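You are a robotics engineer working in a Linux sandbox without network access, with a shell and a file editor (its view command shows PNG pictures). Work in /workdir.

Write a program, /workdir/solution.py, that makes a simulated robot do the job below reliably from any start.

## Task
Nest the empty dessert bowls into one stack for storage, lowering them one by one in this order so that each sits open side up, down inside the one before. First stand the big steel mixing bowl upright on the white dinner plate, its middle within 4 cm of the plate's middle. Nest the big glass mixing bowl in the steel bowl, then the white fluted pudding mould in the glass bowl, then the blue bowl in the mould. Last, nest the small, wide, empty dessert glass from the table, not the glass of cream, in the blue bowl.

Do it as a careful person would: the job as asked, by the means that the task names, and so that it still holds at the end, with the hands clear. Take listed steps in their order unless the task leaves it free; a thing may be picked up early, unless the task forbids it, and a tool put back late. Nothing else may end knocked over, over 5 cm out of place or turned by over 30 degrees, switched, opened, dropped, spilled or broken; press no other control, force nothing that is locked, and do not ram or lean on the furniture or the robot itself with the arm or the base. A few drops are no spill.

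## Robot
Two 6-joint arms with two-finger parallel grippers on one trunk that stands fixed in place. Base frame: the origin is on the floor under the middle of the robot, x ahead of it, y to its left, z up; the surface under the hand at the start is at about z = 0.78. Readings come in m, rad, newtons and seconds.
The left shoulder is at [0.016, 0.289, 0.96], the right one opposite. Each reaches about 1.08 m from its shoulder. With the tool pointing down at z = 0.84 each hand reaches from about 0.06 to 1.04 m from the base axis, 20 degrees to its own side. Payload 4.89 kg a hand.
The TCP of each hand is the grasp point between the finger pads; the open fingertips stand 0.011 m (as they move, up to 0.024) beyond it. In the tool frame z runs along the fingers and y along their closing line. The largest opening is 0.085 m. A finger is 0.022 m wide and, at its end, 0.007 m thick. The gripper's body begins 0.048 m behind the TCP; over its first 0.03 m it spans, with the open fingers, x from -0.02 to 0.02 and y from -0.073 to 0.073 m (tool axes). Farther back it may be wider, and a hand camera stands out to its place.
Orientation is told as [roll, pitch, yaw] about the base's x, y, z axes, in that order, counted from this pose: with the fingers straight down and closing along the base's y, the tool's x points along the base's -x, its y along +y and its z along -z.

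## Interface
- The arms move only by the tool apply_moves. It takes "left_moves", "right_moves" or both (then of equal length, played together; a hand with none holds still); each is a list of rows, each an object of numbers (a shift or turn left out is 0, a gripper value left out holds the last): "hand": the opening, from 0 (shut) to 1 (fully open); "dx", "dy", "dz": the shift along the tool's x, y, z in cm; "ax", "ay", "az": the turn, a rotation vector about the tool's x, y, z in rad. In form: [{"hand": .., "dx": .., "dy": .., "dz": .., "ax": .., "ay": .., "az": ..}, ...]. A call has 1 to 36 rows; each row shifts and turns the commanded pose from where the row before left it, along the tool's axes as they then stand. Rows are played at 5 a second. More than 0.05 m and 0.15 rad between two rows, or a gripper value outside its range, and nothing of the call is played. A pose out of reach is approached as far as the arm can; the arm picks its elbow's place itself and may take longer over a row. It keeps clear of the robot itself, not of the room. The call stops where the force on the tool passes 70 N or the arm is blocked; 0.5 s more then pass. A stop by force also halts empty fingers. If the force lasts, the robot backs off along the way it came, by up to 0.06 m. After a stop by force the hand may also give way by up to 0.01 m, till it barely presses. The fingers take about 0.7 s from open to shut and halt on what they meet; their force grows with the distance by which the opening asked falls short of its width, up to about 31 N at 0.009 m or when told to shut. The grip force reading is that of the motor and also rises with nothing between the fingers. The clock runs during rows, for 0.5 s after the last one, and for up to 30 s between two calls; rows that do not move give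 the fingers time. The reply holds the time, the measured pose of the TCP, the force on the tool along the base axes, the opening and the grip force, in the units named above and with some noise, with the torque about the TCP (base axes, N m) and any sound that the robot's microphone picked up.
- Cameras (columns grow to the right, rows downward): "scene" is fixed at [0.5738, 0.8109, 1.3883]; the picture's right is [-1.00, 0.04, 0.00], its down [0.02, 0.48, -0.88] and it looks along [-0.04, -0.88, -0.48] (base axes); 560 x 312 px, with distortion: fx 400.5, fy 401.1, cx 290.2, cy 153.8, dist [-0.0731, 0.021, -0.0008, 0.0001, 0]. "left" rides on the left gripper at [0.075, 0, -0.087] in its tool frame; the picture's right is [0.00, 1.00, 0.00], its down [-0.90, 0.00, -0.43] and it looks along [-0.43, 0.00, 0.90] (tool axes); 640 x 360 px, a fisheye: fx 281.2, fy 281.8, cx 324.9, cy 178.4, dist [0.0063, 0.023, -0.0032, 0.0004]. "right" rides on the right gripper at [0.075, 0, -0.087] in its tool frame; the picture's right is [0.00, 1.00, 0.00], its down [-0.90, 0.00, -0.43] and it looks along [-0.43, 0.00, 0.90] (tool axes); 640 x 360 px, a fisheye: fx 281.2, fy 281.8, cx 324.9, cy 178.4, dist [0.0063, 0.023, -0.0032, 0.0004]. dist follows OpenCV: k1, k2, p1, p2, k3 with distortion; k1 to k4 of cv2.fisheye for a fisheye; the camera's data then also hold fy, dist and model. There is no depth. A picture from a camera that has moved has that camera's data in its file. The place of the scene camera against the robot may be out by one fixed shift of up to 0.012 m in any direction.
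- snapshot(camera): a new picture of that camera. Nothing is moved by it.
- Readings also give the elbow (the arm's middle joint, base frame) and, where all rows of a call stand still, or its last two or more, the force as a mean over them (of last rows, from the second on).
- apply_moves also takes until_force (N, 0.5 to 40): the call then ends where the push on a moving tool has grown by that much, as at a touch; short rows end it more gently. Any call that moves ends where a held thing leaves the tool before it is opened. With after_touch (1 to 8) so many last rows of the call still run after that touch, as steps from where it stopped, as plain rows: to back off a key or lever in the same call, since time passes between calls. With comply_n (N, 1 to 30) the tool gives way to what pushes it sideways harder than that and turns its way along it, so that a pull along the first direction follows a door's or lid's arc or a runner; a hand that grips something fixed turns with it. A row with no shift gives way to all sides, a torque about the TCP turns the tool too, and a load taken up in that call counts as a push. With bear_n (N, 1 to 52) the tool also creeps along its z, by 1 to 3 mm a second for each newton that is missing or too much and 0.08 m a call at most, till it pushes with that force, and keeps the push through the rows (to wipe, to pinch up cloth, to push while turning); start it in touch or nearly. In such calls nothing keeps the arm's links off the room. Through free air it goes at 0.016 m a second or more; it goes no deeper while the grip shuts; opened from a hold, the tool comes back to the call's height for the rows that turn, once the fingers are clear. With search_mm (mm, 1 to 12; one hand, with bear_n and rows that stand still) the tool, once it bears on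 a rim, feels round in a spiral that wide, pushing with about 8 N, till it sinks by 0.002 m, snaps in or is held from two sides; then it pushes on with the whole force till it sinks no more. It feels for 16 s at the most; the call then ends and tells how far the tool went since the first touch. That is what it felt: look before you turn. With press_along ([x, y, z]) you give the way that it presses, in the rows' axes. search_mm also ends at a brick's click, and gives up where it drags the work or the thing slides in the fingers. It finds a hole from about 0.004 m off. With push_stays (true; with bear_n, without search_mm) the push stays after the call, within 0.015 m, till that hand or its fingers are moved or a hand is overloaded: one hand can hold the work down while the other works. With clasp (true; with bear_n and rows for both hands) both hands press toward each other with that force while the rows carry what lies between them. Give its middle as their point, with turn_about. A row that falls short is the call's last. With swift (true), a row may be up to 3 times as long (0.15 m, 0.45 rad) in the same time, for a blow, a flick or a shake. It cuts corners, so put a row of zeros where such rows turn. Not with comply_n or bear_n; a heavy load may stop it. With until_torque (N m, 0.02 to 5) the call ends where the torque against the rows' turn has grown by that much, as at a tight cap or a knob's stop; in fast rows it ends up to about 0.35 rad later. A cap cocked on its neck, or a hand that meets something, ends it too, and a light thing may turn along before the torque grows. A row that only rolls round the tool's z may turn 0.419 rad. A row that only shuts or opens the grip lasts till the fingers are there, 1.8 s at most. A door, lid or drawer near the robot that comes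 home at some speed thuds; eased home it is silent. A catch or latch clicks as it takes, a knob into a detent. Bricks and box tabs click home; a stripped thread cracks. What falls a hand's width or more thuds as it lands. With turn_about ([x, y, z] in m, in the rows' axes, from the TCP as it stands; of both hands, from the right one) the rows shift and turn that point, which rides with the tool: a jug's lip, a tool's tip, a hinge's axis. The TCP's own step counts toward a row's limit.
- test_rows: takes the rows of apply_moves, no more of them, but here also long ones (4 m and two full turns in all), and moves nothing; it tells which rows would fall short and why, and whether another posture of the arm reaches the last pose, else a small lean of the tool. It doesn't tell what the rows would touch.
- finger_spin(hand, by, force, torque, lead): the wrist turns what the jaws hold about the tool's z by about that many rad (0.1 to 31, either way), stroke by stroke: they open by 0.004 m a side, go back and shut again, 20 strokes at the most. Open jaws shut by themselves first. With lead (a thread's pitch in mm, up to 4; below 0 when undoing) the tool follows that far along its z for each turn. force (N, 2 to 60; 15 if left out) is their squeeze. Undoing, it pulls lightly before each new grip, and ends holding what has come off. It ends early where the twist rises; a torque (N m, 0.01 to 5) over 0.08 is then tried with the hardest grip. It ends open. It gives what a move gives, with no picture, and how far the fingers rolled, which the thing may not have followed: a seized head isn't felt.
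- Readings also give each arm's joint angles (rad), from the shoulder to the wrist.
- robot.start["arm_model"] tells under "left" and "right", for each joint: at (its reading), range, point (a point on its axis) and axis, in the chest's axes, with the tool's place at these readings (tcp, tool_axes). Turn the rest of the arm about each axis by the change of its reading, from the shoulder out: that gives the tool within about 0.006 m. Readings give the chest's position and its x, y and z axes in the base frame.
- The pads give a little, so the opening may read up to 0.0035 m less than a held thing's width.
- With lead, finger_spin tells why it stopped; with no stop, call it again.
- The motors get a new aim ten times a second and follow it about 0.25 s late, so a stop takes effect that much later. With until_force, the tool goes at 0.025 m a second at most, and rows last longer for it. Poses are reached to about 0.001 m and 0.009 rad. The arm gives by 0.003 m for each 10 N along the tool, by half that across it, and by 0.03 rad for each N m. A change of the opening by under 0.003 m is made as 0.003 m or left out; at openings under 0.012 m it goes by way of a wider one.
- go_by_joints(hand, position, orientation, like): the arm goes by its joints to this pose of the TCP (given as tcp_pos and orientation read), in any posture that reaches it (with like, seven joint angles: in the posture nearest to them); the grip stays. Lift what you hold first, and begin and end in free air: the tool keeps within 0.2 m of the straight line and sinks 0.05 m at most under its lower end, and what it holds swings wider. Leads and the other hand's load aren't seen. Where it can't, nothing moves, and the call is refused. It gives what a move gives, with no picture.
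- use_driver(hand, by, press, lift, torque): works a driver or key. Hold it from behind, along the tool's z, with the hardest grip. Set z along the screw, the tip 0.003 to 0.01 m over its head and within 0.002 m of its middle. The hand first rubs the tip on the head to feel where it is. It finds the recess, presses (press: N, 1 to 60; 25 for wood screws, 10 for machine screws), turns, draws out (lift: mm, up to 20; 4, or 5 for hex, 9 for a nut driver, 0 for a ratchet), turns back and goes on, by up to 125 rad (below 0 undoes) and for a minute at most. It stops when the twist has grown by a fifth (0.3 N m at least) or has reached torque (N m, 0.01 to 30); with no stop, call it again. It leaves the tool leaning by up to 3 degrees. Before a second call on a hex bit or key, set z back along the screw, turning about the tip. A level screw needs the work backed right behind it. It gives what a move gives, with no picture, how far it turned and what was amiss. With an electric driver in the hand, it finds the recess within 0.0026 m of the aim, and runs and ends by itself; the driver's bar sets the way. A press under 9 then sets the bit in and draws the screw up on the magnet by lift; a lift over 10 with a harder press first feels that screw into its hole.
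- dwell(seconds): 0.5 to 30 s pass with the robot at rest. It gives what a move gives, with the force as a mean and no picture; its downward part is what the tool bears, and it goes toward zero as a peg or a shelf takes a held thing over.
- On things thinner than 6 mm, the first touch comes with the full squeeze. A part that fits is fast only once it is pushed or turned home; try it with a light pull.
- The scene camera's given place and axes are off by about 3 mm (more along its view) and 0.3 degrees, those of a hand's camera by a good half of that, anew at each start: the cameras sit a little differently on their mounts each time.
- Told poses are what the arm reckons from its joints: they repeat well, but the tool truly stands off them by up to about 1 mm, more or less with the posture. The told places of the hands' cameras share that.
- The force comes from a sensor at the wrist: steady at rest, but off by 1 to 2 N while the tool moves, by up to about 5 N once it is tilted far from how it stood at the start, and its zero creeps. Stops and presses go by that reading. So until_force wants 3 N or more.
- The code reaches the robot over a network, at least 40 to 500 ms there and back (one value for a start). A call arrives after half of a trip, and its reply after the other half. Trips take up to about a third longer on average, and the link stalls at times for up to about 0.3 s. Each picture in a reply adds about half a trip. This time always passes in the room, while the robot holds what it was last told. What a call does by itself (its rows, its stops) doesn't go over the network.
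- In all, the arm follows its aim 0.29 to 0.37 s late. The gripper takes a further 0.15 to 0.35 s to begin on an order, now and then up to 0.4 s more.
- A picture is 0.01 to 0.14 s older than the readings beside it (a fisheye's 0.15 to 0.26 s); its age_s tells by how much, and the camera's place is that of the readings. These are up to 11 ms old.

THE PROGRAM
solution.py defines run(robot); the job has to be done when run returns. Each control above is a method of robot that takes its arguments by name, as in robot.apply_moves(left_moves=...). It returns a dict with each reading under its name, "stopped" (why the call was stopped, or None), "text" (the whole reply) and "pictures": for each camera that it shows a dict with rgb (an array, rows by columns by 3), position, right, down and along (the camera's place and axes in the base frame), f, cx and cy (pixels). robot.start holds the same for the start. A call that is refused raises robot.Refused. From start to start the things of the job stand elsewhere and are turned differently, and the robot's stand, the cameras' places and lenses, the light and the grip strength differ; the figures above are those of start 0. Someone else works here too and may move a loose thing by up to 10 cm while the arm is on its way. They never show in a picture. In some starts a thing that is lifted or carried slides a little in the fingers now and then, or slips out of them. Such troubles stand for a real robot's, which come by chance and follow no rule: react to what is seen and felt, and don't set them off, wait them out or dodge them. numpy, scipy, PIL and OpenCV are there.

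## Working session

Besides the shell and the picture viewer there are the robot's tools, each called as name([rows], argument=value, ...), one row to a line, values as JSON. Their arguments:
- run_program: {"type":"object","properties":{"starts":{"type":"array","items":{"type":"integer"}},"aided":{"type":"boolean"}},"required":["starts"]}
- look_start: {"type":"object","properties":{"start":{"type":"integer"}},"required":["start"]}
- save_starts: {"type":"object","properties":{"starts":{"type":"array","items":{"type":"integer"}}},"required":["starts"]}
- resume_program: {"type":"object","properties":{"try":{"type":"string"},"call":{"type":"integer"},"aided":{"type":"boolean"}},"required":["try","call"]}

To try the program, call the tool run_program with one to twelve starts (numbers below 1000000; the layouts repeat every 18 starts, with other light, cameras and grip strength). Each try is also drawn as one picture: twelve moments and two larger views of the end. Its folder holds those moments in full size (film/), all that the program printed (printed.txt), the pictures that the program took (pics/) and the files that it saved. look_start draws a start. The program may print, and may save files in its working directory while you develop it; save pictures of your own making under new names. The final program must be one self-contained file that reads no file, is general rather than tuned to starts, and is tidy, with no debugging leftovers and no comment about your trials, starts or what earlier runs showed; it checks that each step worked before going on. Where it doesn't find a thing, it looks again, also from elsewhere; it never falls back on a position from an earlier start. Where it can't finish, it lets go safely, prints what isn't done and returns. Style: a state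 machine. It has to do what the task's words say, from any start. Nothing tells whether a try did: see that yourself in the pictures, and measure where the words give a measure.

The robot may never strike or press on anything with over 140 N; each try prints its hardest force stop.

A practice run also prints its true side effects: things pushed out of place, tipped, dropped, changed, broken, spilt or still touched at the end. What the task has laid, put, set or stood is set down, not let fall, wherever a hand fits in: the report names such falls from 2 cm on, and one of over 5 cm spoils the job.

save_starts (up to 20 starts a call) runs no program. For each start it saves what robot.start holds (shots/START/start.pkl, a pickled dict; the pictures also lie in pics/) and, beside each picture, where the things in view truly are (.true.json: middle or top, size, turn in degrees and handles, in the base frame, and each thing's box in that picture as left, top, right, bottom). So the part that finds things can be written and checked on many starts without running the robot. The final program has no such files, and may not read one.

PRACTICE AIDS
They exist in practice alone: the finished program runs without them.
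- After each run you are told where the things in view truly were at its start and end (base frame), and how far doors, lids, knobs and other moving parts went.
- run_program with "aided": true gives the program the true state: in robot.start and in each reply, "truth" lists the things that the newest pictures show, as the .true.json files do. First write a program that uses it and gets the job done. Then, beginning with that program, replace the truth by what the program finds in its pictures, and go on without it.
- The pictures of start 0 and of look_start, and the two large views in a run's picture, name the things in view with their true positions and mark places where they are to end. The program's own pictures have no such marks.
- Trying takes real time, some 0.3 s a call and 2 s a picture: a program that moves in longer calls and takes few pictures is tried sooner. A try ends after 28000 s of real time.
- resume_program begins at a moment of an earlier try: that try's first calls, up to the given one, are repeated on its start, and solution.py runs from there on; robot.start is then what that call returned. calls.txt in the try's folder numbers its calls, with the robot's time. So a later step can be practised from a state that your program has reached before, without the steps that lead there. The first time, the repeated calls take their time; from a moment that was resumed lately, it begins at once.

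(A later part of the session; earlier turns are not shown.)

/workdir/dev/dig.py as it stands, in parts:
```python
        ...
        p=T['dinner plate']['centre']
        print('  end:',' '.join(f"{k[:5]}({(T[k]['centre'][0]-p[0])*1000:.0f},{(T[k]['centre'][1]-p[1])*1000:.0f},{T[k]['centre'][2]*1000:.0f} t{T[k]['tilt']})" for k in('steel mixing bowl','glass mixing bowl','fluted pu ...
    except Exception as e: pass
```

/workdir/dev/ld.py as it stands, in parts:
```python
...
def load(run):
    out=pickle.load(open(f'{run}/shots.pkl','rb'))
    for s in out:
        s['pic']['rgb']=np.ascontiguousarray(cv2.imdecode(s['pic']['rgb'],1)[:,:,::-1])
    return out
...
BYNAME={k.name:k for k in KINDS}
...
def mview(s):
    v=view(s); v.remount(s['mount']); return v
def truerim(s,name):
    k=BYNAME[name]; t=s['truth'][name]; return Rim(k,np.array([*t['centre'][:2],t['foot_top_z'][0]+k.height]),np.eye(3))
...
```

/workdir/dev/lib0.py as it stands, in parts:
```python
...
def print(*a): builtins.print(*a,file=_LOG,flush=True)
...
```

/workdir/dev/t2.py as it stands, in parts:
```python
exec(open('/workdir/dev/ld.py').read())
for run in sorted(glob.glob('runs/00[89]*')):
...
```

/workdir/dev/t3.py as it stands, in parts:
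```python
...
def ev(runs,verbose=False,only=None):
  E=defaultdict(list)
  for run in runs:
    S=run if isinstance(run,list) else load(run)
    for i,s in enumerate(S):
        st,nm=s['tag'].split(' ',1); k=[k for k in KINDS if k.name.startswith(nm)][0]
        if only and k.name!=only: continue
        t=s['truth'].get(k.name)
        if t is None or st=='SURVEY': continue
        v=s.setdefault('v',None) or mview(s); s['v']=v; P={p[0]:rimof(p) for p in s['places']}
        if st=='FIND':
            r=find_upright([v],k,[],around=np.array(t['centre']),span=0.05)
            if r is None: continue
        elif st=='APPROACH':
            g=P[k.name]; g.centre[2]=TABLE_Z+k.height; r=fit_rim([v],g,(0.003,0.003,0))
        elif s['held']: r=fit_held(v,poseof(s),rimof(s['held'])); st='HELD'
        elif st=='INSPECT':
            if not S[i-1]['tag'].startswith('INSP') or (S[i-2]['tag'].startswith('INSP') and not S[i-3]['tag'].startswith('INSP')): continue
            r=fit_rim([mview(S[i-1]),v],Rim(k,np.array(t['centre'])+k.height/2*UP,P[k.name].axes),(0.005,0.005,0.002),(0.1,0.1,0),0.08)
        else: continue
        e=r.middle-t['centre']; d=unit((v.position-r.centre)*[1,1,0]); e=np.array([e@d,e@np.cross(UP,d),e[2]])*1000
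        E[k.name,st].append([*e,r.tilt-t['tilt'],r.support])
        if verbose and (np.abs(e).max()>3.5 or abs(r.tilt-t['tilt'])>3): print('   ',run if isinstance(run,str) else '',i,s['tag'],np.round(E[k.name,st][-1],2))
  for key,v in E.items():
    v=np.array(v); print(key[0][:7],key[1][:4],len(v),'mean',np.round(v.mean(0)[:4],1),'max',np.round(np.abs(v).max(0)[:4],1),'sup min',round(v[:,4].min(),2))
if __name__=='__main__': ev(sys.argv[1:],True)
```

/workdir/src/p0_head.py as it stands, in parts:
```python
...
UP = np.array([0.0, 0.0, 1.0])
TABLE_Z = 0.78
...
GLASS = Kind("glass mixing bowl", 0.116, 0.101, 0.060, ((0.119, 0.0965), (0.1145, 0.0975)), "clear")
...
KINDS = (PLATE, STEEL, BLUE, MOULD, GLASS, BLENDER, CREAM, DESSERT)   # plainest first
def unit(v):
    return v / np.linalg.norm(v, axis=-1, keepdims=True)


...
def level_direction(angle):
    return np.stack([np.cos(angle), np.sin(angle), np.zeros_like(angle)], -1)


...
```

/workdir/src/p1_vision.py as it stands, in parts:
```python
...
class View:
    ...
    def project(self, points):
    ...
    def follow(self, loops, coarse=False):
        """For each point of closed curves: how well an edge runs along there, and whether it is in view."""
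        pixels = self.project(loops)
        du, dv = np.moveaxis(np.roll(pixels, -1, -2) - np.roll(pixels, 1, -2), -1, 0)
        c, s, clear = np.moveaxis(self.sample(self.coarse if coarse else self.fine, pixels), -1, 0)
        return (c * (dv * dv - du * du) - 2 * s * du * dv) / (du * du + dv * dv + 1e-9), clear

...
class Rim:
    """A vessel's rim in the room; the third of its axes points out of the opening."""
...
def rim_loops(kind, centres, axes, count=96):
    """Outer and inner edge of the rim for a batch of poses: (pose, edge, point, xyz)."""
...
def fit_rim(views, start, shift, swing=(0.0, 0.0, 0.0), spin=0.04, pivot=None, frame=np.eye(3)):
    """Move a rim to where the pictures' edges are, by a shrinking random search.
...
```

```bash
cd /workdir && awk '/#####/{p=1} p' runs/014_start4/log.txt | awk '/#####/{print;next} /^== PINCH/{q=1;c=0;next} /^== FIND/{q=0} q{c++; if(c>2 && c<15)print}' | cut -c1-130
```

```text
##### 1 0.035 16 0
  17 t37.9 [808 -339 872] [-15 0 50] F[-1.0 1.8 0.1] w4.1 g18 
  18 t39.3 [808 -339 872] [-15 0 50] F[-0.9 1.8 -0.2] w4.1 g18 
  19 t42.0 [808 -340 931] [-16 0 50] F[-1.5 -0.4 -8.8] w16.0 g21 
    fit_ #6 glass m [891 -412 893] tilt 23.1 sup 0.90 seen 0.50 | err [0.0 -0.0 -3.7] true tilt 22
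    firm False swing 23.7 at [-0.0 -5.2 -5.8]
  21 t44.5 [808 -339 932] [-16 0 50] F[-1.1 -0.1 -7.7] w15.1 g21 
    fit_ #7 glass m [890 -409 892] tilt 23.4 sup 0.91 seen 0.55 | err [-0.9 1.2 -2.6] true tilt 22
    firm False swing 24.4 at [-0.0 -3.5 -5.6]
  23 t48.4 [807 -338 877] [-16 0 50] F[-5.1 3.7 7.1] w4.4 g18 
    fit_ #8 glass m [892 -410 878] tilt 0.4 sup 0.94 seen 0.49 | err [0.6 0.7 -3.3] true tilt 1
  25 t51.7 [808 -338 878] [-16 0 50] F[-1.3 -0.6 0.1] w12.8 g0 
  26 t53.5 [813 -343 873] [-16 0 50] F[-1.3 -0.5 -0.1] w24.8 g0 
##### 1 0.035 16 16
  36 t73.3 [809 -339 871] [-15 -0 50] F[-1.2 1.4 0.4] w4.1 g19 
  37 t76.1 [814 -344 914] [2 -1 50] F[-0.3 -0.3 -6.5] w4.1 g19 
  38 t79.0 [813 -345 975] [1 -1 50] F[-0.6 0.1 -8.9] w8.3 g21 
    fit_ #11 glass m [895 -414 931] tilt 23.5 sup 0.90 seen 0.49 | err [2.0 -0.2 -6.0] true tilt 24
    firm False swing 7.3 at [-0.0 -0.4 -3.0]
  40 t81.5 [813 -346 974] [1 -1 50] F[-0.1 -0.3 -8.4] w10.9 g21 
    fit_ #12 glass m [892 -411 920] tilt 30.0 sup 0.94 seen 0.49 | err [0.4 -0.1 -5.6] true tilt 29
    firm False swing 13.9 at [-0.0 -1.9 -3.7]
  42 t87.7 [807 -339 874] [-16 -0 50] F[-3.2 1.0 2.6] w4.4 g18 
    fit_ #13 glass m [893 -412 877] tilt 0.9 sup 0.94 seen 0.49 | err [2.6 -0.5 -4.7] true tilt 0
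  44 t90.8 [808 -339 875] [-16 -0 50] F[-1.6 0.3 0.0] w12.8 g0 
  45 t92.7 [812 -343 873] [-16 -0 50] F[-1.5 -0.3 -0.2] w25.2 g0 
##### 1 0.035 16 26
  55 t112.5 [806 -340 871] [-15 -0 50] F[-1.0 0.1 0.2] w4.1 g18 
  56 t115.9 [817 -350 937] [11 -0 50] F[0.1 0.4 -8.0] w4.4 g19 
  57 t118.6 [816 -350 997] [11 -0 49] F[0.3 -0.4 -8.6] w5.3 g20 
    fit_ #16 glass m [896 -416 947] tilt 27.6 sup 0.92 seen 0.50 | err [2.2 0.4 -5.7] true tilt 28
    firm True swing 1.5 at [0.0 0.6 -4.1]
  59 t121.1 [817 -351 997] [11 -0 49] F[0.8 -0.4 -8.1] w6.0 g21 
    fit_ #17 glass m [895 -416 944] tilt 29.0 sup 0.92 seen 0.50 | err [1.8 0.5 -6.5] true tilt 30
    firm True swing 2.9 at [0.0 0.1 -2.9]
  61 t128.2 [806 -340 873] [-16 -0 50] F[-1.0 0.1 -2.5] w4.8 g19 
    fit_ #18 glass m [893 -411 876] tilt 0.6 sup 0.94 seen 0.50 | err [2.5 -0.5 -5.3] true tilt 0
  63 t130.8 [806 -340 873] [-16 -0 50] F[-1.5 -0.3 0.2] w12.8 g0 
  64 t132.7 [811 -344 873] [-16 -0 50] F[-2.3 0.0 -0.3] w25.2 g0 
##### 1 0.038 16 16
  74 t152.4 [806 -339 869] [-15 -0 50] F[-1.8 0.5 0.2] w4.1 g18 
  75 t155.2 [810 -343 912] [1 -1 50] F[-0.2 -0.5 -8.4] w4.4 g19 
  76 t158.0 [809 -343 972] [1 -1 50] F[-0.2 -0.2 -8.8] w6.8 g20 
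    fit_ #21 glass m [892 -412 940] tilt 20.2 sup 0.92 seen 0.50 | err [1.4 0.6 -4.7] true tilt 20
    firm True swing 3.8 at [0.0 1.1 -7.7]
  78 t160.6 [810 -343 972] [1 -1 50] F[-0.4 -0.3 -8.4] w10.0 g21 
    fit_ #22 glass m [891 -410 928] tilt 25.7 sup 0.92 seen 0.49 | err [2.8 0.3 -5.3] true tilt 26
    firm False swing 9.9 at [0.0 -1.2 -6.3]
  80 t166.8 [805 -338 871] [-16 -0 50] F[-2.0 0.7 0.0] w4.4 g19 
    fit_ #23 glass m [891 -410 877] tilt 0.8 sup 0.94 seen 0.49 | err [2.6 -0.4 -4.5] true tilt 1
  82 t170.1 [805 -338 871] [-16 -0 50] F[-1.4 0.0 0.3] w12.8 g0 
  83 t171.8 [810 -342 870] [-16 -0 50] F[-1.6 0.3 -0.3] w24.8 g0 
##### 1 0.045 20 0
  93 t192.1 [806 -340 862] [-19 -0 50] F[-3.5 1.1 0.0] w6.0 g20 
  94 t193.5 [806 -340 862] [-19 -0 50] F[-3.4 1.4 0.0] w6.0 g20 
  95 t196.3 [806 -340 922] [-20 -0 50] F[-2.0 0.2 -8.6] w10.0 g21 
    fit_ #26 glass m [892 -410 926] tilt 5.4 sup 0.94 seen 0.46 | err [2.5 1.2 -3.3] true tilt 5
    firm False swing 6.3 at [0.0 -0.6 -16.1]
  97 t198.8 [807 -340 921] [-20 -0 50] F[-2.2 -0.4 -8.6] w13.6 g21 
    fit_ #27 glass m [894 -411 914] tilt 11.4 sup 0.94 seen 0.47 | err [1.9 0.3 -3.1] true tilt 11
    firm False swing 12.3 at [-0.0 -3.6 -15.6]
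  99 t202.8 [806 -339 864] [-21 -0 50] F[-3.1 1.0 -3.9] w8.0 g19 
    fit_ #28 glass m [891 -408 878] tilt 0.4 sup 0.94 seen 0.47 | err [1.9 1.5 -3.4] true tilt 0
  101 t205.9 [806 -339 863] [-21 -0 50] F[-1.8 -0.1 -0.1] w13.9 g0 
  102 t207.7 [811 -343 864] [-20 -0 50] F[-1.8 0.2 0.0] w25.7 g0 
##### 1 0.045 20 20
  112 t228.4 [806 -339 862] [-19 -0 50] F[-2.7 2.0 0.1] w6.0 g20 
  113 t231.6 [810 -343 915] [1 -1 50] F[-0.2 0.1 -8.2] w6.5 g20 
  114 t234.4 [810 -343 975] [1 -1 50] F[-0.3 -0.4 -8.6] w7.1 g21 
    fit_ #31 glass m [893 -411 947] tilt 22.2 sup 0.94 seen 0.49 | err [1.4 1.5 -3.5] true tilt 22
    firm True swing 2.3 at [0.0 0.5 -16.3]
  116 t237.0 [810 -343 974] [1 -1 50] F[-0.3 -0.1 -8.7] w8.3 g20 
    fit_ #32 glass m [893 -411 944] tilt 23.1 sup 0.92 seen 0.49 | err [1.7 0.7 -4.1] true tilt 23
    firm True swing 3.2 at [0.0 -0.4 -15.5]
  118 t243.6 [807 -340 863] [-20 -0 50] F[-1.8 -0.2 -5.5] w7.1 g20 
    fit_ #33 glass m [892 -409 877] tilt 0.2 sup 0.94 seen 0.49 | err [2.9 0.6 -3.3] true tilt 0
  120 t246.0 [807 -340 863] [-20 -0 50] F[-1.4 0.0 0.2] w13.3 g0 
  121 t247.8 [812 -344 865] [-20 -0 50] F[-2.1 -0.2 0.0] w25.7 g0 
##### 2 0.035 13 0
  131 t268.8 [590 -319 850] [-13 -0 -47] F[0.3 -1.0 0.1] w11.6 g21 
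  132 t270.2 [590 -319 850] [-13 -0 -47] F[0.2 -1.1 0.0] w11.6 g21 
  133 t273.1 [590 -320 910] [-12 0 -47] F[-0.2 -1.7 -8.0] w11.6 g21 
    fit_ #36 fluted  [530 -377 920] tilt 0.5 sup 0.95 seen 0.56 | err [0.5 -1.9 1.5] true tilt 1
    firm True swing 0.4 at [0.1 4.2 -12.1]
  135 t275.7 [590 -320 910] [-13 0 -47] F[-0.1 -1.8 -8.2] w12.4 g21 
    fit_ #37 fluted  [529 -378 918] tilt 2.1 sup 0.93 seen 0.56 | err [0.2 -1.5 0.8] true tilt 2
    firm True swing 2.1 at [0.1 3.5 -11.7]
  137 t279.7 [591 -319 852] [-13 0 -47] F[0.3 -1.1 -6.3] w11.6 g21 
    fit_ #38 fluted  [530 -377 862] tilt 0.0 sup 0.95 seen 0.57 | err [0.2 -1.7 1.5] true tilt 0
  139 t282.0 [590 -319 850] [-13 0 -47] F[0.3 -2.0 0.6] w17.2 g0 
  140 t283.8 [586 -323 852] [-13 0 -47] F[0.2 -1.4 -0.1] w29.6 g0 
##### 2 0.035 13 14
  150 t304.8 [590 -319 851] [-13 -0 -47] F[1.0 -1.1 0.6] w11.6 g21 
  151 t307.6 [590 -319 882] [1 0 -48] F[-1.2 -1.7 -4.6] w11.6 g22 
  152 t310.2 [590 -319 942] [2 -0 -48] F[-0.7 -0.1 -8.5] w11.6 g21 
    fit_ #41 fluted  [530 -375 931] tilt 14.6 sup 0.95 seen 0.57 | err [-0.0 -1.7 0.7] true tilt 15
    firm True swing 0.3 at [0.0 4.2 -11.7]
  154 t312.8 [590 -320 942] [2 0 -48] F[-0.8 0.1 -8.2] w11.6 g20 
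    fit_ #42 fluted  [529 -376 932] tilt 14.6 sup 0.93 seen 0.57 | err [-0.7 -1.7 0.9] true tilt 15
    firm True swing 0.3 at [0.1 3.6 -11.7]
  156 t319.0 [591 -319 852] [-13 0 -47] F[-0.2 -0.1 -4.7] w11.6 g21 
    fit_ #43 fluted  [530 -376 861] tilt 0.2 sup 0.95 seen 0.57 | err [-0.1 -1.1 0.4] true tilt 0
  158 t321.3 [590 -319 850] [-13 0 -47] F[0.6 -1.5 0.4] w17.2 g0 
  159 t323.1 [586 -324 852] [-13 0 -47] F[0.3 -1.1 -0.3] w29.2 g0 
```

```bash
cd /workdir && cat > dev/t4.py <<'EOF'
exec(open('/workdir/dev/ld.py').read())
import matplotlib; matplotlib.use('Agg'); import matplotlib.pyplot as plt
runs=sorted(glob.glob('runs/01[23]_*'))
R=np.arange(0.104,0.126,0.0005); H=np.arange(0.088,0.108,0.0005)
ang=(np.arange(96)+.5)*2*np.pi/96
M={}
keep=[]
for run in runs:
    for s in load(run):
        if s['tag'] not in('FIND glass m','APPROACH glass m') or 'glass mixing bowl' not in s['truth']: continue
        if sum(1 for k in keep if k==(run,s['tag'])): continue
        keep.append((run,s['tag']))
        v=mview(s); t=np.array(s['truth']['glass mixing bowl']['centre'])
        loops=np.array([t[0],t[1],TABLE_Z])+R[:,None,None,None]*level_direction(ang)+H[None,:,None,None]*UP
        a,c=v.follow(loops.reshape(-1,96,3)); 
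        M.setdefault(s['tag'],[]).append(((a*c).sum(1)/c.sum(1)).reshape(len(R),len(H)))
fig,ax=plt.subplots(1,2,figsize=(12,5))
for a,(k,m) in zip(ax,M.items()):
    im=a.imshow(np.mean(m,0).T,origin='lower',extent=[R[0]*1e3,R[-1]*1e3,H[0]*1e3,H[-1]*1e3]); a.set_title(k); plt.colorbar(im)
plt.savefig('pics/t4.png',dpi=80)
EOF
python dev/t4.py
```

```text
Traceback (most recent call last):
  File "/workdir/dev/t4.py", line 2, in <module>
    import matplotlib; matplotlib.use('Agg'); import matplotlib.pyplot as plt
    ^^^^^^^^^^^^^^^^^
ModuleNotFoundError: No module named 'matplotlib'
```

```bash
cd /workdir && python - <<'EOF'
s=open('dev/t4.py').read()
s=s.replace("import matplotlib; matplotlib.use('Agg'); import matplotlib.pyplot as plt\n","")
s=s[:s.index('fig,ax')]+'''
np.set_printoptions(linewidth=250)
for k,m in M.items():
    m=np.mean(m,0); print(k); print('    ',' '.join(f'{r*1e3:3.0f}' for r in R[::2]))
    for j in range(len(H)-2,-1,-2): print(f'{H[j]*1e3:4.0f}',' '.join(f'{x*100:3.0f}' for x in m[::2,j]))
'''
open('dev/t4.py','w').write(s)
EOF
python dev/t4.py
```

```text
FIND glass m
     104 105 106 107 108 109 110 111 112 113 114 115 116 117 118 119 120 121 122 123 124 125 126
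 108  22  23  22  23  28  32  34  35  36  36  33  28  23  20  16  13  10   7   6   6   6   6   5
 107  21  23  23  23  27  30  33  35  37  38  35  28  24  21  18  15  11   7   6   6   6   6   6
 106  19  22  23  24  26  29  30  34  38  41  37  29  24  23  20  16  12   8   6   6   6   6   6
 105  17  20  23  24  26  28  28  31  38  43  40  30  24  23  22  18  13   8   6   6   6   6   6
 104  15  18  21  25  27  28  27  28  35  44  44  34  24  23  23  20  14   9   6   6   6   6   6
 103  14  16  19  24  28  29  27  26  32  43  47  38  25  23  24  23  16  10   7   6   6   6   6
 102  12  14  16  22  28  31  28  25  28  40  48  42  28  22  24  24  19  12   7   6   6   6   6
 100  11  12  14  19  26  32  30  25  26  36  47  45  32  23  24  25  21  14   8   6   6   6   6
 100  11  11  12  16  24  31  32  26  25  32  44  47  36  25  24  26  23  16  10   7   6   6   6
  98  11  10  10  13  21  30  32  28  25  29  40  47  40  28  25  26  24  18  12   8   6   6   6
  98  11  10   9  11  18  27  32  30  26  28  37  45  42  32  27  27  26  20  13   9   7   6   6
  96  11  10   8   9  15  24  30  30  28  29  34  41  42  34  29  28  27  22  15  10   8   7   6
  96  11  10   8   8  13  21  28  30  29  30  34  39  40  36  31  30  29  23  17  12   9   7   7
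  94  12  10   8   7  11  19  26  28  28  30  34  37  38  35  32  31  31  25  18  13  10   8   7
  94  12  10   8   7   9  16  23  26  27  30  35  38  37  34  32  32  32  28  20  15  11   9   8
  92  12  11   8   6   8  15  21  24  25  29  35  39  37  33  31  32  34  30  23  16  12  10   9
  92  12  11   9   6   8  13  19  22  23  27  34  39  38  33  30  31  34  33  26  18  13  11   9
  90  13  11   9   7   7  12  18  21  21  25  32  39  40  34  29  30  33  34  28  21  15  12  10
  90  13  12   9   7   7  11  17  20  20  22  30  38  41  36  30  28  32  34  31  23  17  13  11
  88  13  12  10   7   6  10  16  19  19  20  27  36  41  38  31  28  30  34  32  26  19  14  12
APPROACH glass m
     104 105 106 107 108 109 110 111 112 113 114 115 116 117 118 119 120 121 122 123 124 125 126
 108  22  21  20  19  19  18  17  17  17  18  22  23  22  23  27  25  23  21  18  16  11   8   7
 107  25  25  23  22  21  19  19  18  18  20  24  22  22  24  27  24  23  21  19  15  11   9   8
 106  24  26  26  26  24  23  22  20  20  22  25  23  23  25  25  23  22  21  19  15  11   9   9
 105  22  24  26  27  26  26  26  24  24  26  24  24  25  26  22  22  22  20  18  13  11   9   9
 104  21  22  23  25  26  27  28  29  30  30  26  26  28  25  21  23  22  18  16  12   9   9   9
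 103  23  22  22  23  23  26  28  30  33  33  31  32  33  26  22  23  21  18  13  11   9   9   9
 102  27  25  23  23  22  23  26  30  33  33  35  39  38  30  26  25  21  18  12   9   9   9   9
 100  29  28  27  26  23  23  25  30  30  30  36  42  39  35  33  31  24  18  12   9   8   9   9
 100  27  29  29  29  27  26  28  30  27  27  35  44  36  35  38  37  30  21  13  10   8   9   9
  98  26  27  28  29  29  31  35  34  27  26  35  42  35  34  37  38  34  26  18  13  11  10   9
  98  24  26  27  27  28  32  39  38  32  31  37  39  33  33  36  36  33  27  22  18  15  13  11
  96  19  22  24  25  26  33  39  36  35  38  43  40  34  34  35  35  30  25  21  20  19  17  15
  96  15  17  19  20  24  33  36  34  34  41  47  44  39  37  36  34  28  23  20  19  19  19  18
  94  12  13  14  14  20  30  32  31  33  42  46  44  44  44  40  36  29  22  19  18  18  18  18
  94  12  11  10  11  17  24  25  26  32  42  43  44  45  45  45  40  32  25  20  18  18  18  17
  92  12  12  10  11  16  19  18  20  28  37  41  43  45  45  44  41  36  30  25  21  19  18  17
  92  13  12  11  13  16  16  15  17  23  29  34  40  43  45  43  39  35  33  30  26  23  20  19
  90  13  12  12  15  17  15  14  16  20  22  27  34  37  42  43  37  34  33  31  30  27  25  22
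  90  13  12  13  16  16  14  15  17  18  19  22  28  31  35  37  36  33  31  31  31  30  28  26
  88  13  13  15  16  14  15  16  18  18  18  20  24  26  29  28  29  30  29  30  30  30  30  28
```

```bash
cd /workdir && cat > dev/t5.py <<'EOF'
exec(open('/workdir/dev/ld.py').read())
S=load('runs/013_start9')
ims=[]
for i in [j for j,s in enumerate(S) if s['tag']=='APPROACH glass m'][:1]+[j for j,s in enumerate(S) if s['tag']=='LIFT glass m'][:1]:
    s=S[i]; v=mview(s); print(i,s['truth']['glass mixing bowl'])
    im=cv2.resize(s['pic']['rgb'][:,:,::-1],None,fx=2,fy=2,interpolation=cv2.INTER_CUBIC)
    if 'APP' in s['tag']:
        r=truerim(s,'glass mixing bowl')
        for loop,col in zip(rim_loops(r.kind,r.centre[None],r.axes[None],48)[0],((0,255,0),(0,0,255))):
            for p in (v.project(loop)+0.5)*2-0.5: cv2.circle(im,(int(round(p[0])),int(round(p[1]))),1,col,-1)
    ims.append(im)
cv2.imwrite('pics/t5.png',np.vstack(ims))
EOF
python dev/t5.py
```

```text
15 {'name': 'glass mixing bowl', 'centre': [0.748, -0.329, 0.83], 'size': [0.23, 0.23, 0.101], 'yaw': -90.0, 'tilt': 0, 'foot_top_z': [0.78, 0.881]}
24 {'name': 'glass mixing bowl', 'centre': [0.74, -0.329, 0.838], 'size': [0.23, 0.23, 0.101], 'yaw': -91.0, 'tilt': 9, 'foot_top_z': [0.767, 0.909]}
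```

View /workdir/pics/t5.png

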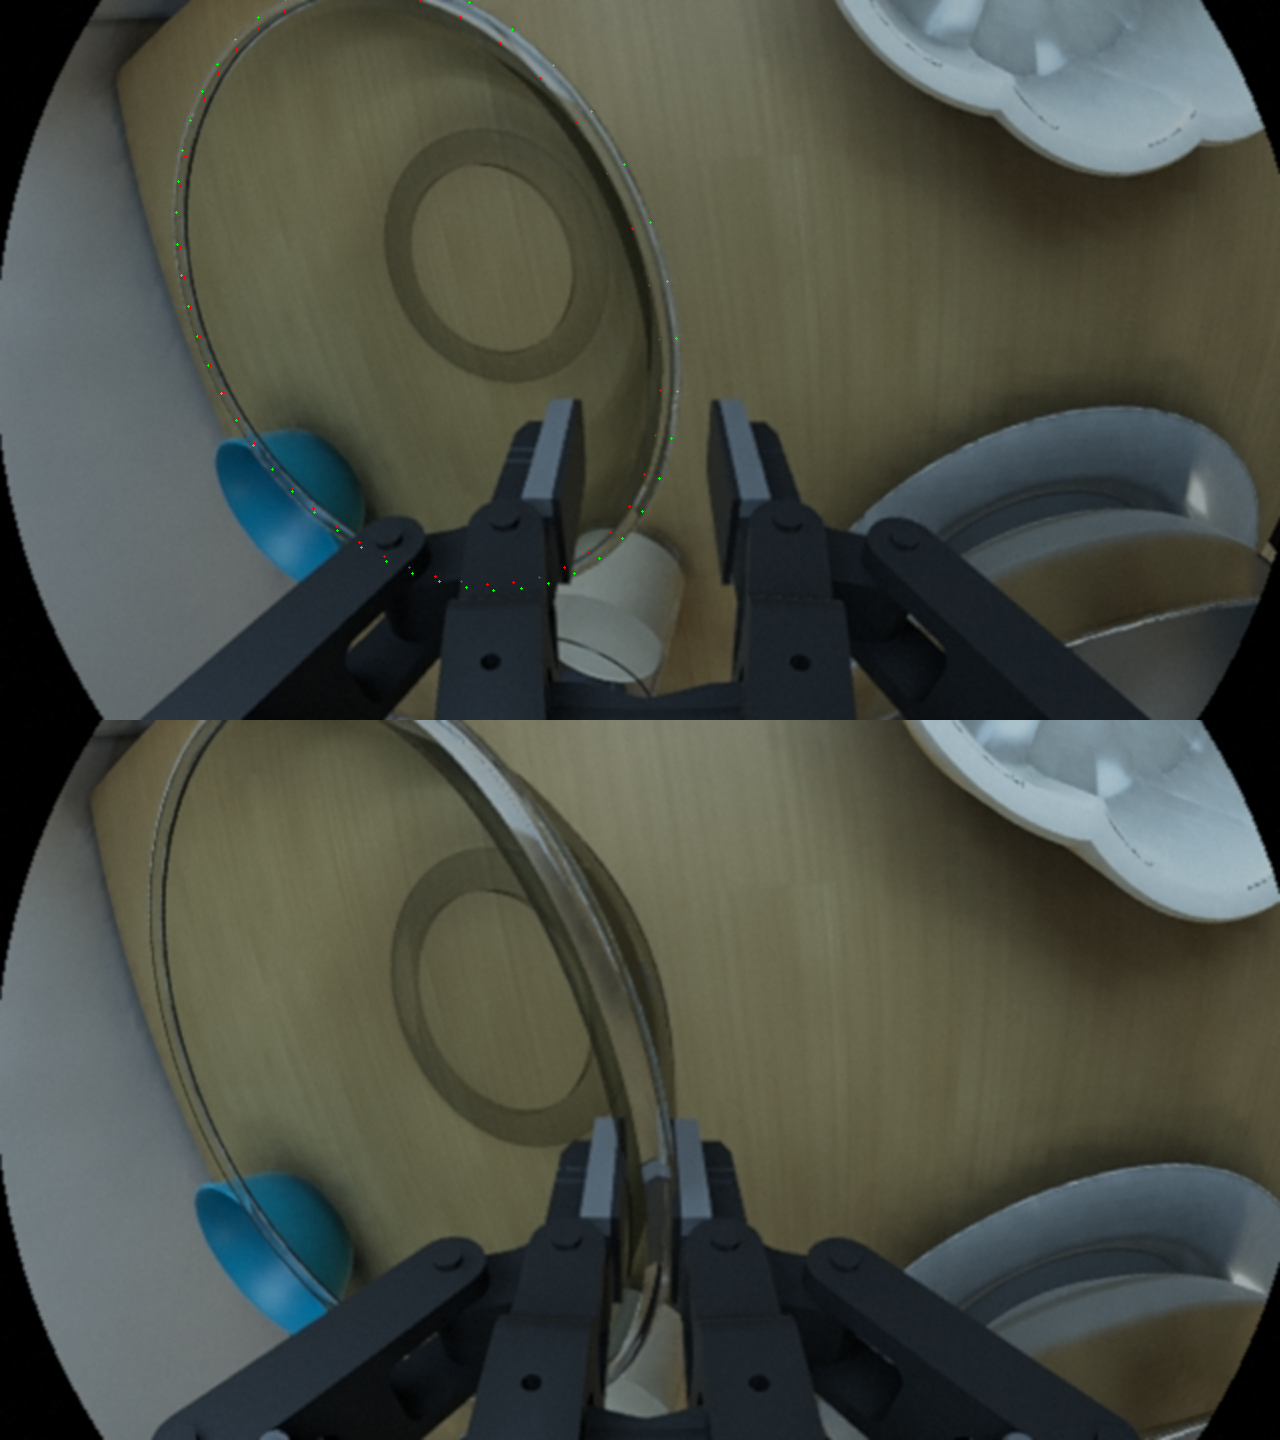

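```bash
cd /workdir && cat > dev/t4.py <<'EOF'
exec(open('/workdir/dev/ld.py').read())
runs=sorted(glob.glob('runs/01[23]_*'))
R=np.arange(0.109,0.1181,0.0005); H=np.arange(0.092,0.1031,0.001); A=np.arange(-0.006,0.0061,0.0005)
ang=(np.arange(96)+.5)*2*np.pi/96
M={}; keep=set()
for run in runs:
    for s in load(run):
        if s['tag'] not in('FIND glass m','APPROACH glass m') or 'glass mixing bowl' not in s['truth'] or (run,s['tag']) in keep: continue
        keep.add((run,s['tag']))
        v=mview(s); t=np.array(s['truth']['glass mixing bowl']['centre'])
        c=np.array([t[0],t[1],TABLE_Z])+R[:,None,None,None]*level_direction(ang)+H[None,:,None,None]*UP
        n=unit(np.cross(c-v.position,level_direction(ang+np.pi/2)))
        loops=c[:,:,None]+A[:,None,None]*n[:,:,None]
        a,cl=v.follow(loops.reshape(-1,96,3))
        M.setdefault(s['tag'],[]).append(((a*cl).sum(1)/cl.sum(1)).reshape(len(R),len(H),len(A)))
np.set_printoptions(linewidth=250)
m=sum(np.mean(x,0) for x in M.values())/2
for k,a in enumerate(A):
    i,j=np.unravel_index(np.argmax(m[:,:,k]),m.shape[:2]); print(f'a {a*1e3:.1f} R {R[i]*1e3:.1f} H {H[j]*1e3:.0f} {m[i,j,k]:.2f}',[round(float(np.mean(x,0)[i,j,k]),2) for x in M.values()])
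EOF
python dev/t4.py
```

```text
a -6.0 R 117.0 H 99 0.34 [0.3, 0.38]
a -5.5 R 116.5 H 99 0.34 [0.3, 0.39]
a -5.0 R 118.0 H 103 0.37 [0.41, 0.33]
a -4.5 R 118.0 H 103 0.40 [0.47, 0.34]
a -4.0 R 118.0 H 96 0.41 [0.35, 0.47]
a -3.5 R 118.0 H 97 0.43 [0.38, 0.49]
a -3.0 R 118.0 H 97 0.45 [0.41, 0.48]
a -2.5 R 117.5 H 97 0.44 [0.41, 0.47]
a -2.0 R 117.0 H 100 0.44 [0.47, 0.41]
a -1.5 R 116.5 H 100 0.44 [0.47, 0.42]
a -1.0 R 116.0 H 99 0.45 [0.47, 0.42]
a -0.5 R 115.5 H 99 0.45 [0.47, 0.43]
a 0.0 R 115.0 H 99 0.45 [0.47, 0.43]
a 0.5 R 114.5 H 99 0.46 [0.48, 0.44]
a 1.0 R 114.0 H 99 0.46 [0.48, 0.44]
a 1.5 R 113.5 H 99 0.46 [0.48, 0.45]
a 2.0 R 113.0 H 99 0.46 [0.48, 0.45]
a 2.5 R 112.5 H 99 0.46 [0.48, 0.44]
a 3.0 R 111.5 H 99 0.46 [0.48, 0.44]
a 3.5 R 111.0 H 99 0.46 [0.48, 0.44]
a 4.0 R 110.5 H 99 0.46 [0.48, 0.44]
a 4.5 R 110.0 H 98 0.46 [0.47, 0.45]
a 5.0 R 109.5 H 98 0.46 [0.47, 0.45]
a 5.5 R 109.0 H 98 0.46 [0.47, 0.44]
a 6.0 R 109.0 H 98 0.44 [0.48, 0.41]
```

```bash
cd /workdir && cat > dev/t6.py <<'EOF'
exec(open('/workdir/dev/t3.py').read().replace("if __name__=='__main__'","if 0"))
runs=sorted(glob.glob('runs/01[234]_*'))
D=[]
for r in runs:
    S=[s for s in load(r) if s['tag'].endswith('glass m')]
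    if r.endswith(('_start4','_start9')): S=S[:3]+S[-2:] if '013' in r else S[:12]
    D.append(S)
W=[None]
def rim_scores(views, kind, centres, axes, coarse):
    loops = rim_loops(kind, centres, axes, 48 if coarse else 96)
    total, seen = 0.0, 0.0
    for view in views:
        along, clear = view.follow(loops, coarse)
        total = total + (along.mean(2) @ W[0])
        seen = seen + clear.mean((1, 2))
    return total / (seen + 0.15)
def find_upright(views,k,taken,around,span): return fit_rim(views,Rim(k,np.array([around[0]+.002,around[1]-.002,TABLE_Z+k.height]),np.eye(3)),(.003,.003,0))
for edges,w in eval(sys.argv[1]):
    W[0]=np.array(w); G=replace(GLASS,edges=edges); KINDS=tuple(G if k.name==G.name else k for k in KINDS); BYNAME[G.name]=G
    print('==',edges,w); ev(D,only=G.name); sys.stdout.flush()
EOF
(python dev/t6.py "[(((.119,.0965),(.1145,.0975)),(.65,.35)),(((.115,.099),(.110,.099)),(.65,.35)),(((.115,.099),(.118,.097)),(.65,.35))]" > /tmp/a.txt &  python dev/t6.py "[(((.115,.099),(.115,.099)),(.5,.5)),(((.1185,.098),(.115,.099),(.110,.099)),(.33,.34,.33)),(((.118,.099),(.1145,.100)),(.5,.5))]" > /tmp/b.txt; wait; cat /tmp/a.txt /tmp/b.txt)
```

```text
== ((0.119, 0.0965), (0.1145, 0.0975)) (0.65, 0.35)
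glass m FIND 21 mean [-1.7  1.3  0.5  0. ] max [2.9 3.  0.5 0. ] sup min 0.83
glass m APPR 22 mean [-2.2 -1.5  0.5  0. ] max [40.3 26.7  0.5  0. ] sup min 0.45
glass m HELD 65 mean [-2.3 -0.5 -4.2  0.1] max [7.1 6.  8.9 1.6] sup min 0.9
glass m INSP 28 mean [-1.9 -2.   1.4 -1.2] max [7.1 6.7 3.2 6.5] sup min 0.87
== ((0.115, 0.099), (0.11, 0.099)) (0.65, 0.35)
glass m FIND 21 mean [-0.4  0.9  0.5  0. ] max [2.1 2.6 0.5 0. ] sup min 0.89
glass m APPR 22 mean [ 0.1 -1.5  0.5  0. ] max [35.6 26.   0.5  0. ] sup min 0.58
glass m HELD 65 mean [ 0.3  0.9 -4.5  0.1] max [5.5 8.6 8.6 2.2] sup min 0.91
glass m INSP 28 mean [ 0.2 -1.   0.8 -1.1] max [3.7 4.1 3.5 3.9] sup min 0.87
== ((0.115, 0.099), (0.118, 0.097)) (0.65, 0.35)
glass m FIND 21 mean [-0.8  0.9  0.5  0. ] max [2.4 2.4 0.5 0. ] sup min 0.82
glass m APPR 22 mean [-1.6 -1.7  0.5  0. ] max [38.4 28.9  0.5  0. ] sup min 0.49
glass m HELD 65 mean [-1.1 -0.4 -4.2  0.3] max [5.9 3.2 8.5 1.9] sup min 0.9
glass m INSP 28 mean [ 0.6 -1.3  0.8 -0.1] max [3.1 4.3 4.4 3.7] sup min 0.78
== ((0.115, 0.099), (0.115, 0.099)) (0.5, 0.5)
glass m FIND 21 mean [-0.5  0.9  0.5  0. ] max [2.2 2.3 0.5 0. ] sup min 0.79
glass m APPR 22 mean [-1.4 -1.6  0.5  0. ] max [35.6 25.7  0.5  0. ] sup min 0.34
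glass m HELD 65 mean [-0.3 -0.1 -4.4  0.2] max [4.3 3.6 7.6 2.1] sup min 0.88
glass m INSP 28 mean [-0.1 -1.   1.  -0.2] max [5.2 4.  4.1 3.4] sup min 0.76
== ((0.1185, 0.098), (0.115, 0.099), (0.11, 0.099)) (0.33, 0.34, 0.33)
glass m FIND 21 mean [-0.8  0.9  0.5  0. ] max [2.2 2.7 0.5 0. ] sup min 0.87
glass m APPR 22 mean [-1.3 -1.3  0.5  0. ] max [39.5 26.8  0.5  0. ] sup min 0.57
glass m HELD 65 mean [-0.6  0.9 -4.9  0.1] max [3.9 8.4 8.9 1.7] sup min 0.88
glass m INSP 28 mean [-0.3 -1.8  1.2 -1. ] max [3.9 4.8 3.8 4.5] sup min 0.87
== ((0.118, 0.099), (0.1145, 0.1)) (0.5, 0.5)
glass m FIND 21 mean [-0.6  1.   0.5  0. ] max [2.1 2.7 0.5 0. ] sup min 0.81
glass m APPR 22 mean [-0.9 -1.6  0.5  0. ] max [38.6 26.8  0.5  0. ] sup min 0.39
glass m HELD 65 mean [-1.8 -0.4 -5.6  0.3] max [5.2 5.6 8.4 2.2] sup min 0.9
glass m INSP 28 mean [-0.3 -2.   1.5  0.1] max [3.8 6.1 3.3 3.7] sup min 0.87
```

```bash
cd /workdir && sed -i 's/        E\[k.name,st\].append/        if np.abs(e).max()>20: print("   moved",st,round(r.support,2)); continue\n        E[k.name,st].append/' dev/t3.py && (python dev/t6.py "[(((.1165,.094),(.115,.099)),(.5,.5)),(((.116,.094),(.110,.098)),(.6,.4)),(((.115,.095),(.110,.096)),(.65,.35))]" > /tmp/a.txt &  python dev/t6.py "[(((.115,.099),(.110,.099)),(.65,.35)),(((.1145,.0955),(.1145,.0955)),(.5,.5)),(((.118,.094),(.1145,.095)),(.4,.6))]" > /tmp/b.txt; wait; cat /tmp/a.txt /tmp/b.txt)
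```

```text
== ((0.1165, 0.094), (0.115, 0.099)) (0.5, 0.5)
   moved APPROACH 0.55
glass m FIND 21 mean [-1.   1.   0.5  0. ] max [2.6 2.4 0.5 0. ] sup min 0.83
glass m APPR 21 mean [ 0.2 -0.3  0.5  0. ] max [1.9 1.5 0.5 0. ] sup min 0.91
glass m HELD 65 mean [-0.9 -0.4 -0.2  0.1] max [5.6 4.  5.6 1.4] sup min 0.91
glass m INSP 28 mean [ 0.3 -0.6  1.6 -0.4] max [4.7 4.  3.5 6.2] sup min 0.83
== ((0.116, 0.094), (0.11, 0.098)) (0.6, 0.4)
   moved APPROACH 0.43
glass m FIND 21 mean [-1.1  1.   0.5  0. ] max [2.5 2.4 0.5 0. ] sup min 0.82
glass m APPR 21 mean [1.1 0.9 0.5 0. ] max [3.  3.8 0.5 0. ] sup min 0.91
glass m HELD 65 mean [ 0.3  1.5 -1.7 -0. ] max [9.1 7.2 6.9 4.1] sup min 0.9
glass m INSP 28 mean [ 0.1 -0.2  1.8 -2. ] max [6.8 4.1 4.  7.9] sup min 0.79
== ((0.115, 0.095), (0.11, 0.096)) (0.65, 0.35)
   moved APPROACH 0.48
glass m FIND 21 mean [-0.7  1.3  0.5  0. ] max [2.2 2.5 0.5 0. ] sup min 0.76
glass m APPR 21 mean [1.3 1.2 0.5 0. ] max [3.8 3.5 0.5 0. ] sup min 0.91
glass m HELD 65 mean [ 0.5  1.6 -1.4  0. ] max [4.4 7.8 5.7 2. ] sup min 0.91
glass m INSP 28 mean [-0.2  0.4  1.6 -1.7] max [ 8.7 14.7  3.6 10.4] sup min 0.69
== ((0.115, 0.099), (0.11, 0.099)) (0.65, 0.35)
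   moved APPROACH 0.58
glass m FIND 21 mean [-0.4  0.9  0.5  0. ] max [2.1 2.6 0.5 0. ] sup min 0.89
glass m APPR 21 mean [ 1.8 -0.3  0.5  0. ] max [5.4 1.5 0.5 0. ] sup min 0.87
glass m HELD 65 mean [ 0.3  0.9 -4.5  0.1] max [5.5 8.6 8.6 2.2] sup min 0.91
glass m INSP 28 mean [ 0.2 -1.   0.8 -1.1] max [3.7 4.1 3.5 3.9] sup min 0.87
== ((0.1145, 0.0955), (0.1145, 0.0955)) (0.5, 0.5)
   moved APPROACH 0.42
glass m FIND 21 mean [-0.2  1.6  0.5  0. ] max [2.3 2.8 0.5 0. ] sup min 0.69
glass m APPR 21 mean [0.7 0.1 0.5 0. ] max [3.4 1.3 0.5 0. ] sup min 0.85
glass m HELD 65 mean [-0.1  0.5 -1.1  0. ] max [4.2 6.  5.4 1.5] sup min 0.89
glass m INSP 28 mean [ 0.1  0.8  1.3 -1.8] max [5.5 4.3 6.  6.9] sup min 0.77
== ((0.118, 0.094), (0.1145, 0.095)) (0.4, 0.6)
   moved APPROACH 0.5
glass m FIND 21 mean [-1.   1.7  0.5  0. ] max [2.4 2.9 0.5 0. ] sup min 0.85
glass m APPR 21 mean [-0.4  0.2  0.5  0. ] max [2.2 1.7 0.5 0. ] sup min 0.91
glass m HELD 65 mean [-1.1  0.1 -0.6  0.2] max [5.7 4.4 4.9 2.4] sup min 0.9
glass m INSP 28 mean [ 0.2  0.6  1.5 -1.8] max [4.1 3.8 4.1 7.7] sup min 0.76
```

```bash
cd /workdir && (python dev/t6.py "[(((.1165,.094),(.115,.099)),(.65,.35)),(((.1155,.099),(.116,.094)),(.65,.35))]" > /tmp/a.txt &  python dev/t6.py "[(((.115,.099),(.1165,.094)),(.65,.35)),(((.115,.1),(.117,.0945)),(.65,.35))]" > /tmp/b.txt; wait; cat /tmp/a.txt /tmp/b.txt)
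```

```text
== ((0.1165, 0.094), (0.115, 0.099)) (0.65, 0.35)
   moved APPROACH 0.55
glass m FIND 21 mean [-1.2  1.   0.5  0. ] max [2.7 2.2 0.5 0. ] sup min 0.83
glass m APPR 21 mean [ 0.3 -0.3  0.5  0. ] max [1.9 1.8 0.5 0. ] sup min 0.9
glass m HELD 65 mean [-1.4 -0.1 -0.7  0.1] max [3.7 3.9 4.2 1.4] sup min 0.91
glass m INSP 28 mean [ 0.6 -0.9  2.  -0.4] max [5.6 8.7 3.8 5.1] sup min 0.78
== ((0.1155, 0.099), (0.116, 0.094)) (0.65, 0.35)
   moved APPROACH 0.53
glass m FIND 21 mean [-0.9  0.9  0.5  0. ] max [2.5 2.4 0.5 0. ] sup min 0.84
glass m APPR 21 mean [-0.3 -0.5  0.5  0. ] max [2.2 1.8 0.5 0. ] sup min 0.91
glass m HELD 65 mean [-1.2  0.2 -1.1 -0.3] max [ 7.6  7.1 13.2  9. ] sup min 0.89
glass m INSP 28 mean [ 0.  -1.2  1.4 -0.5] max [5.4 5.  4.2 3.2] sup min 0.83
== ((0.115, 0.099), (0.1165, 0.094)) (0.65, 0.35)
   moved APPROACH 0.54
glass m FIND 21 mean [-0.8  0.9  0.5  0. ] max [2.5 2.3 0.5 0. ] sup min 0.82
glass m APPR 21 mean [ 0.2 -0.3  0.5  0. ] max [2.2 1.5 0.5 0. ] sup min 0.92
glass m HELD 65 mean [-0.9 -0.2 -1.6 -0. ] max [6.7 3.3 7.  4.3] sup min 0.9
glass m INSP 28 mean [ 0.3 -1.2  1.6 -0.3] max [3.8 5.9 4.1 3.4] sup min 0.73
== ((0.115, 0.1), (0.117, 0.0945)) (0.65, 0.35)
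   moved APPROACH 0.57
glass m FIND 21 mean [-0.9  0.9  0.5  0. ] max [2.5 2.4 0.5 0. ] sup min 0.85
glass m APPR 21 mean [ 0.4 -0.5  0.5  0. ] max [2.3 1.7 0.5 0. ] sup min 0.87
glass m HELD 65 mean [-0.9 -0.2 -1.3 -0. ] max [6.1 4.1 5.9 2.9] sup min 0.87
glass m INSP 28 mean [ 0.3 -1.8  1.4 -0.1] max [5.  6.1 3.6 4.4] sup min 0.77
```

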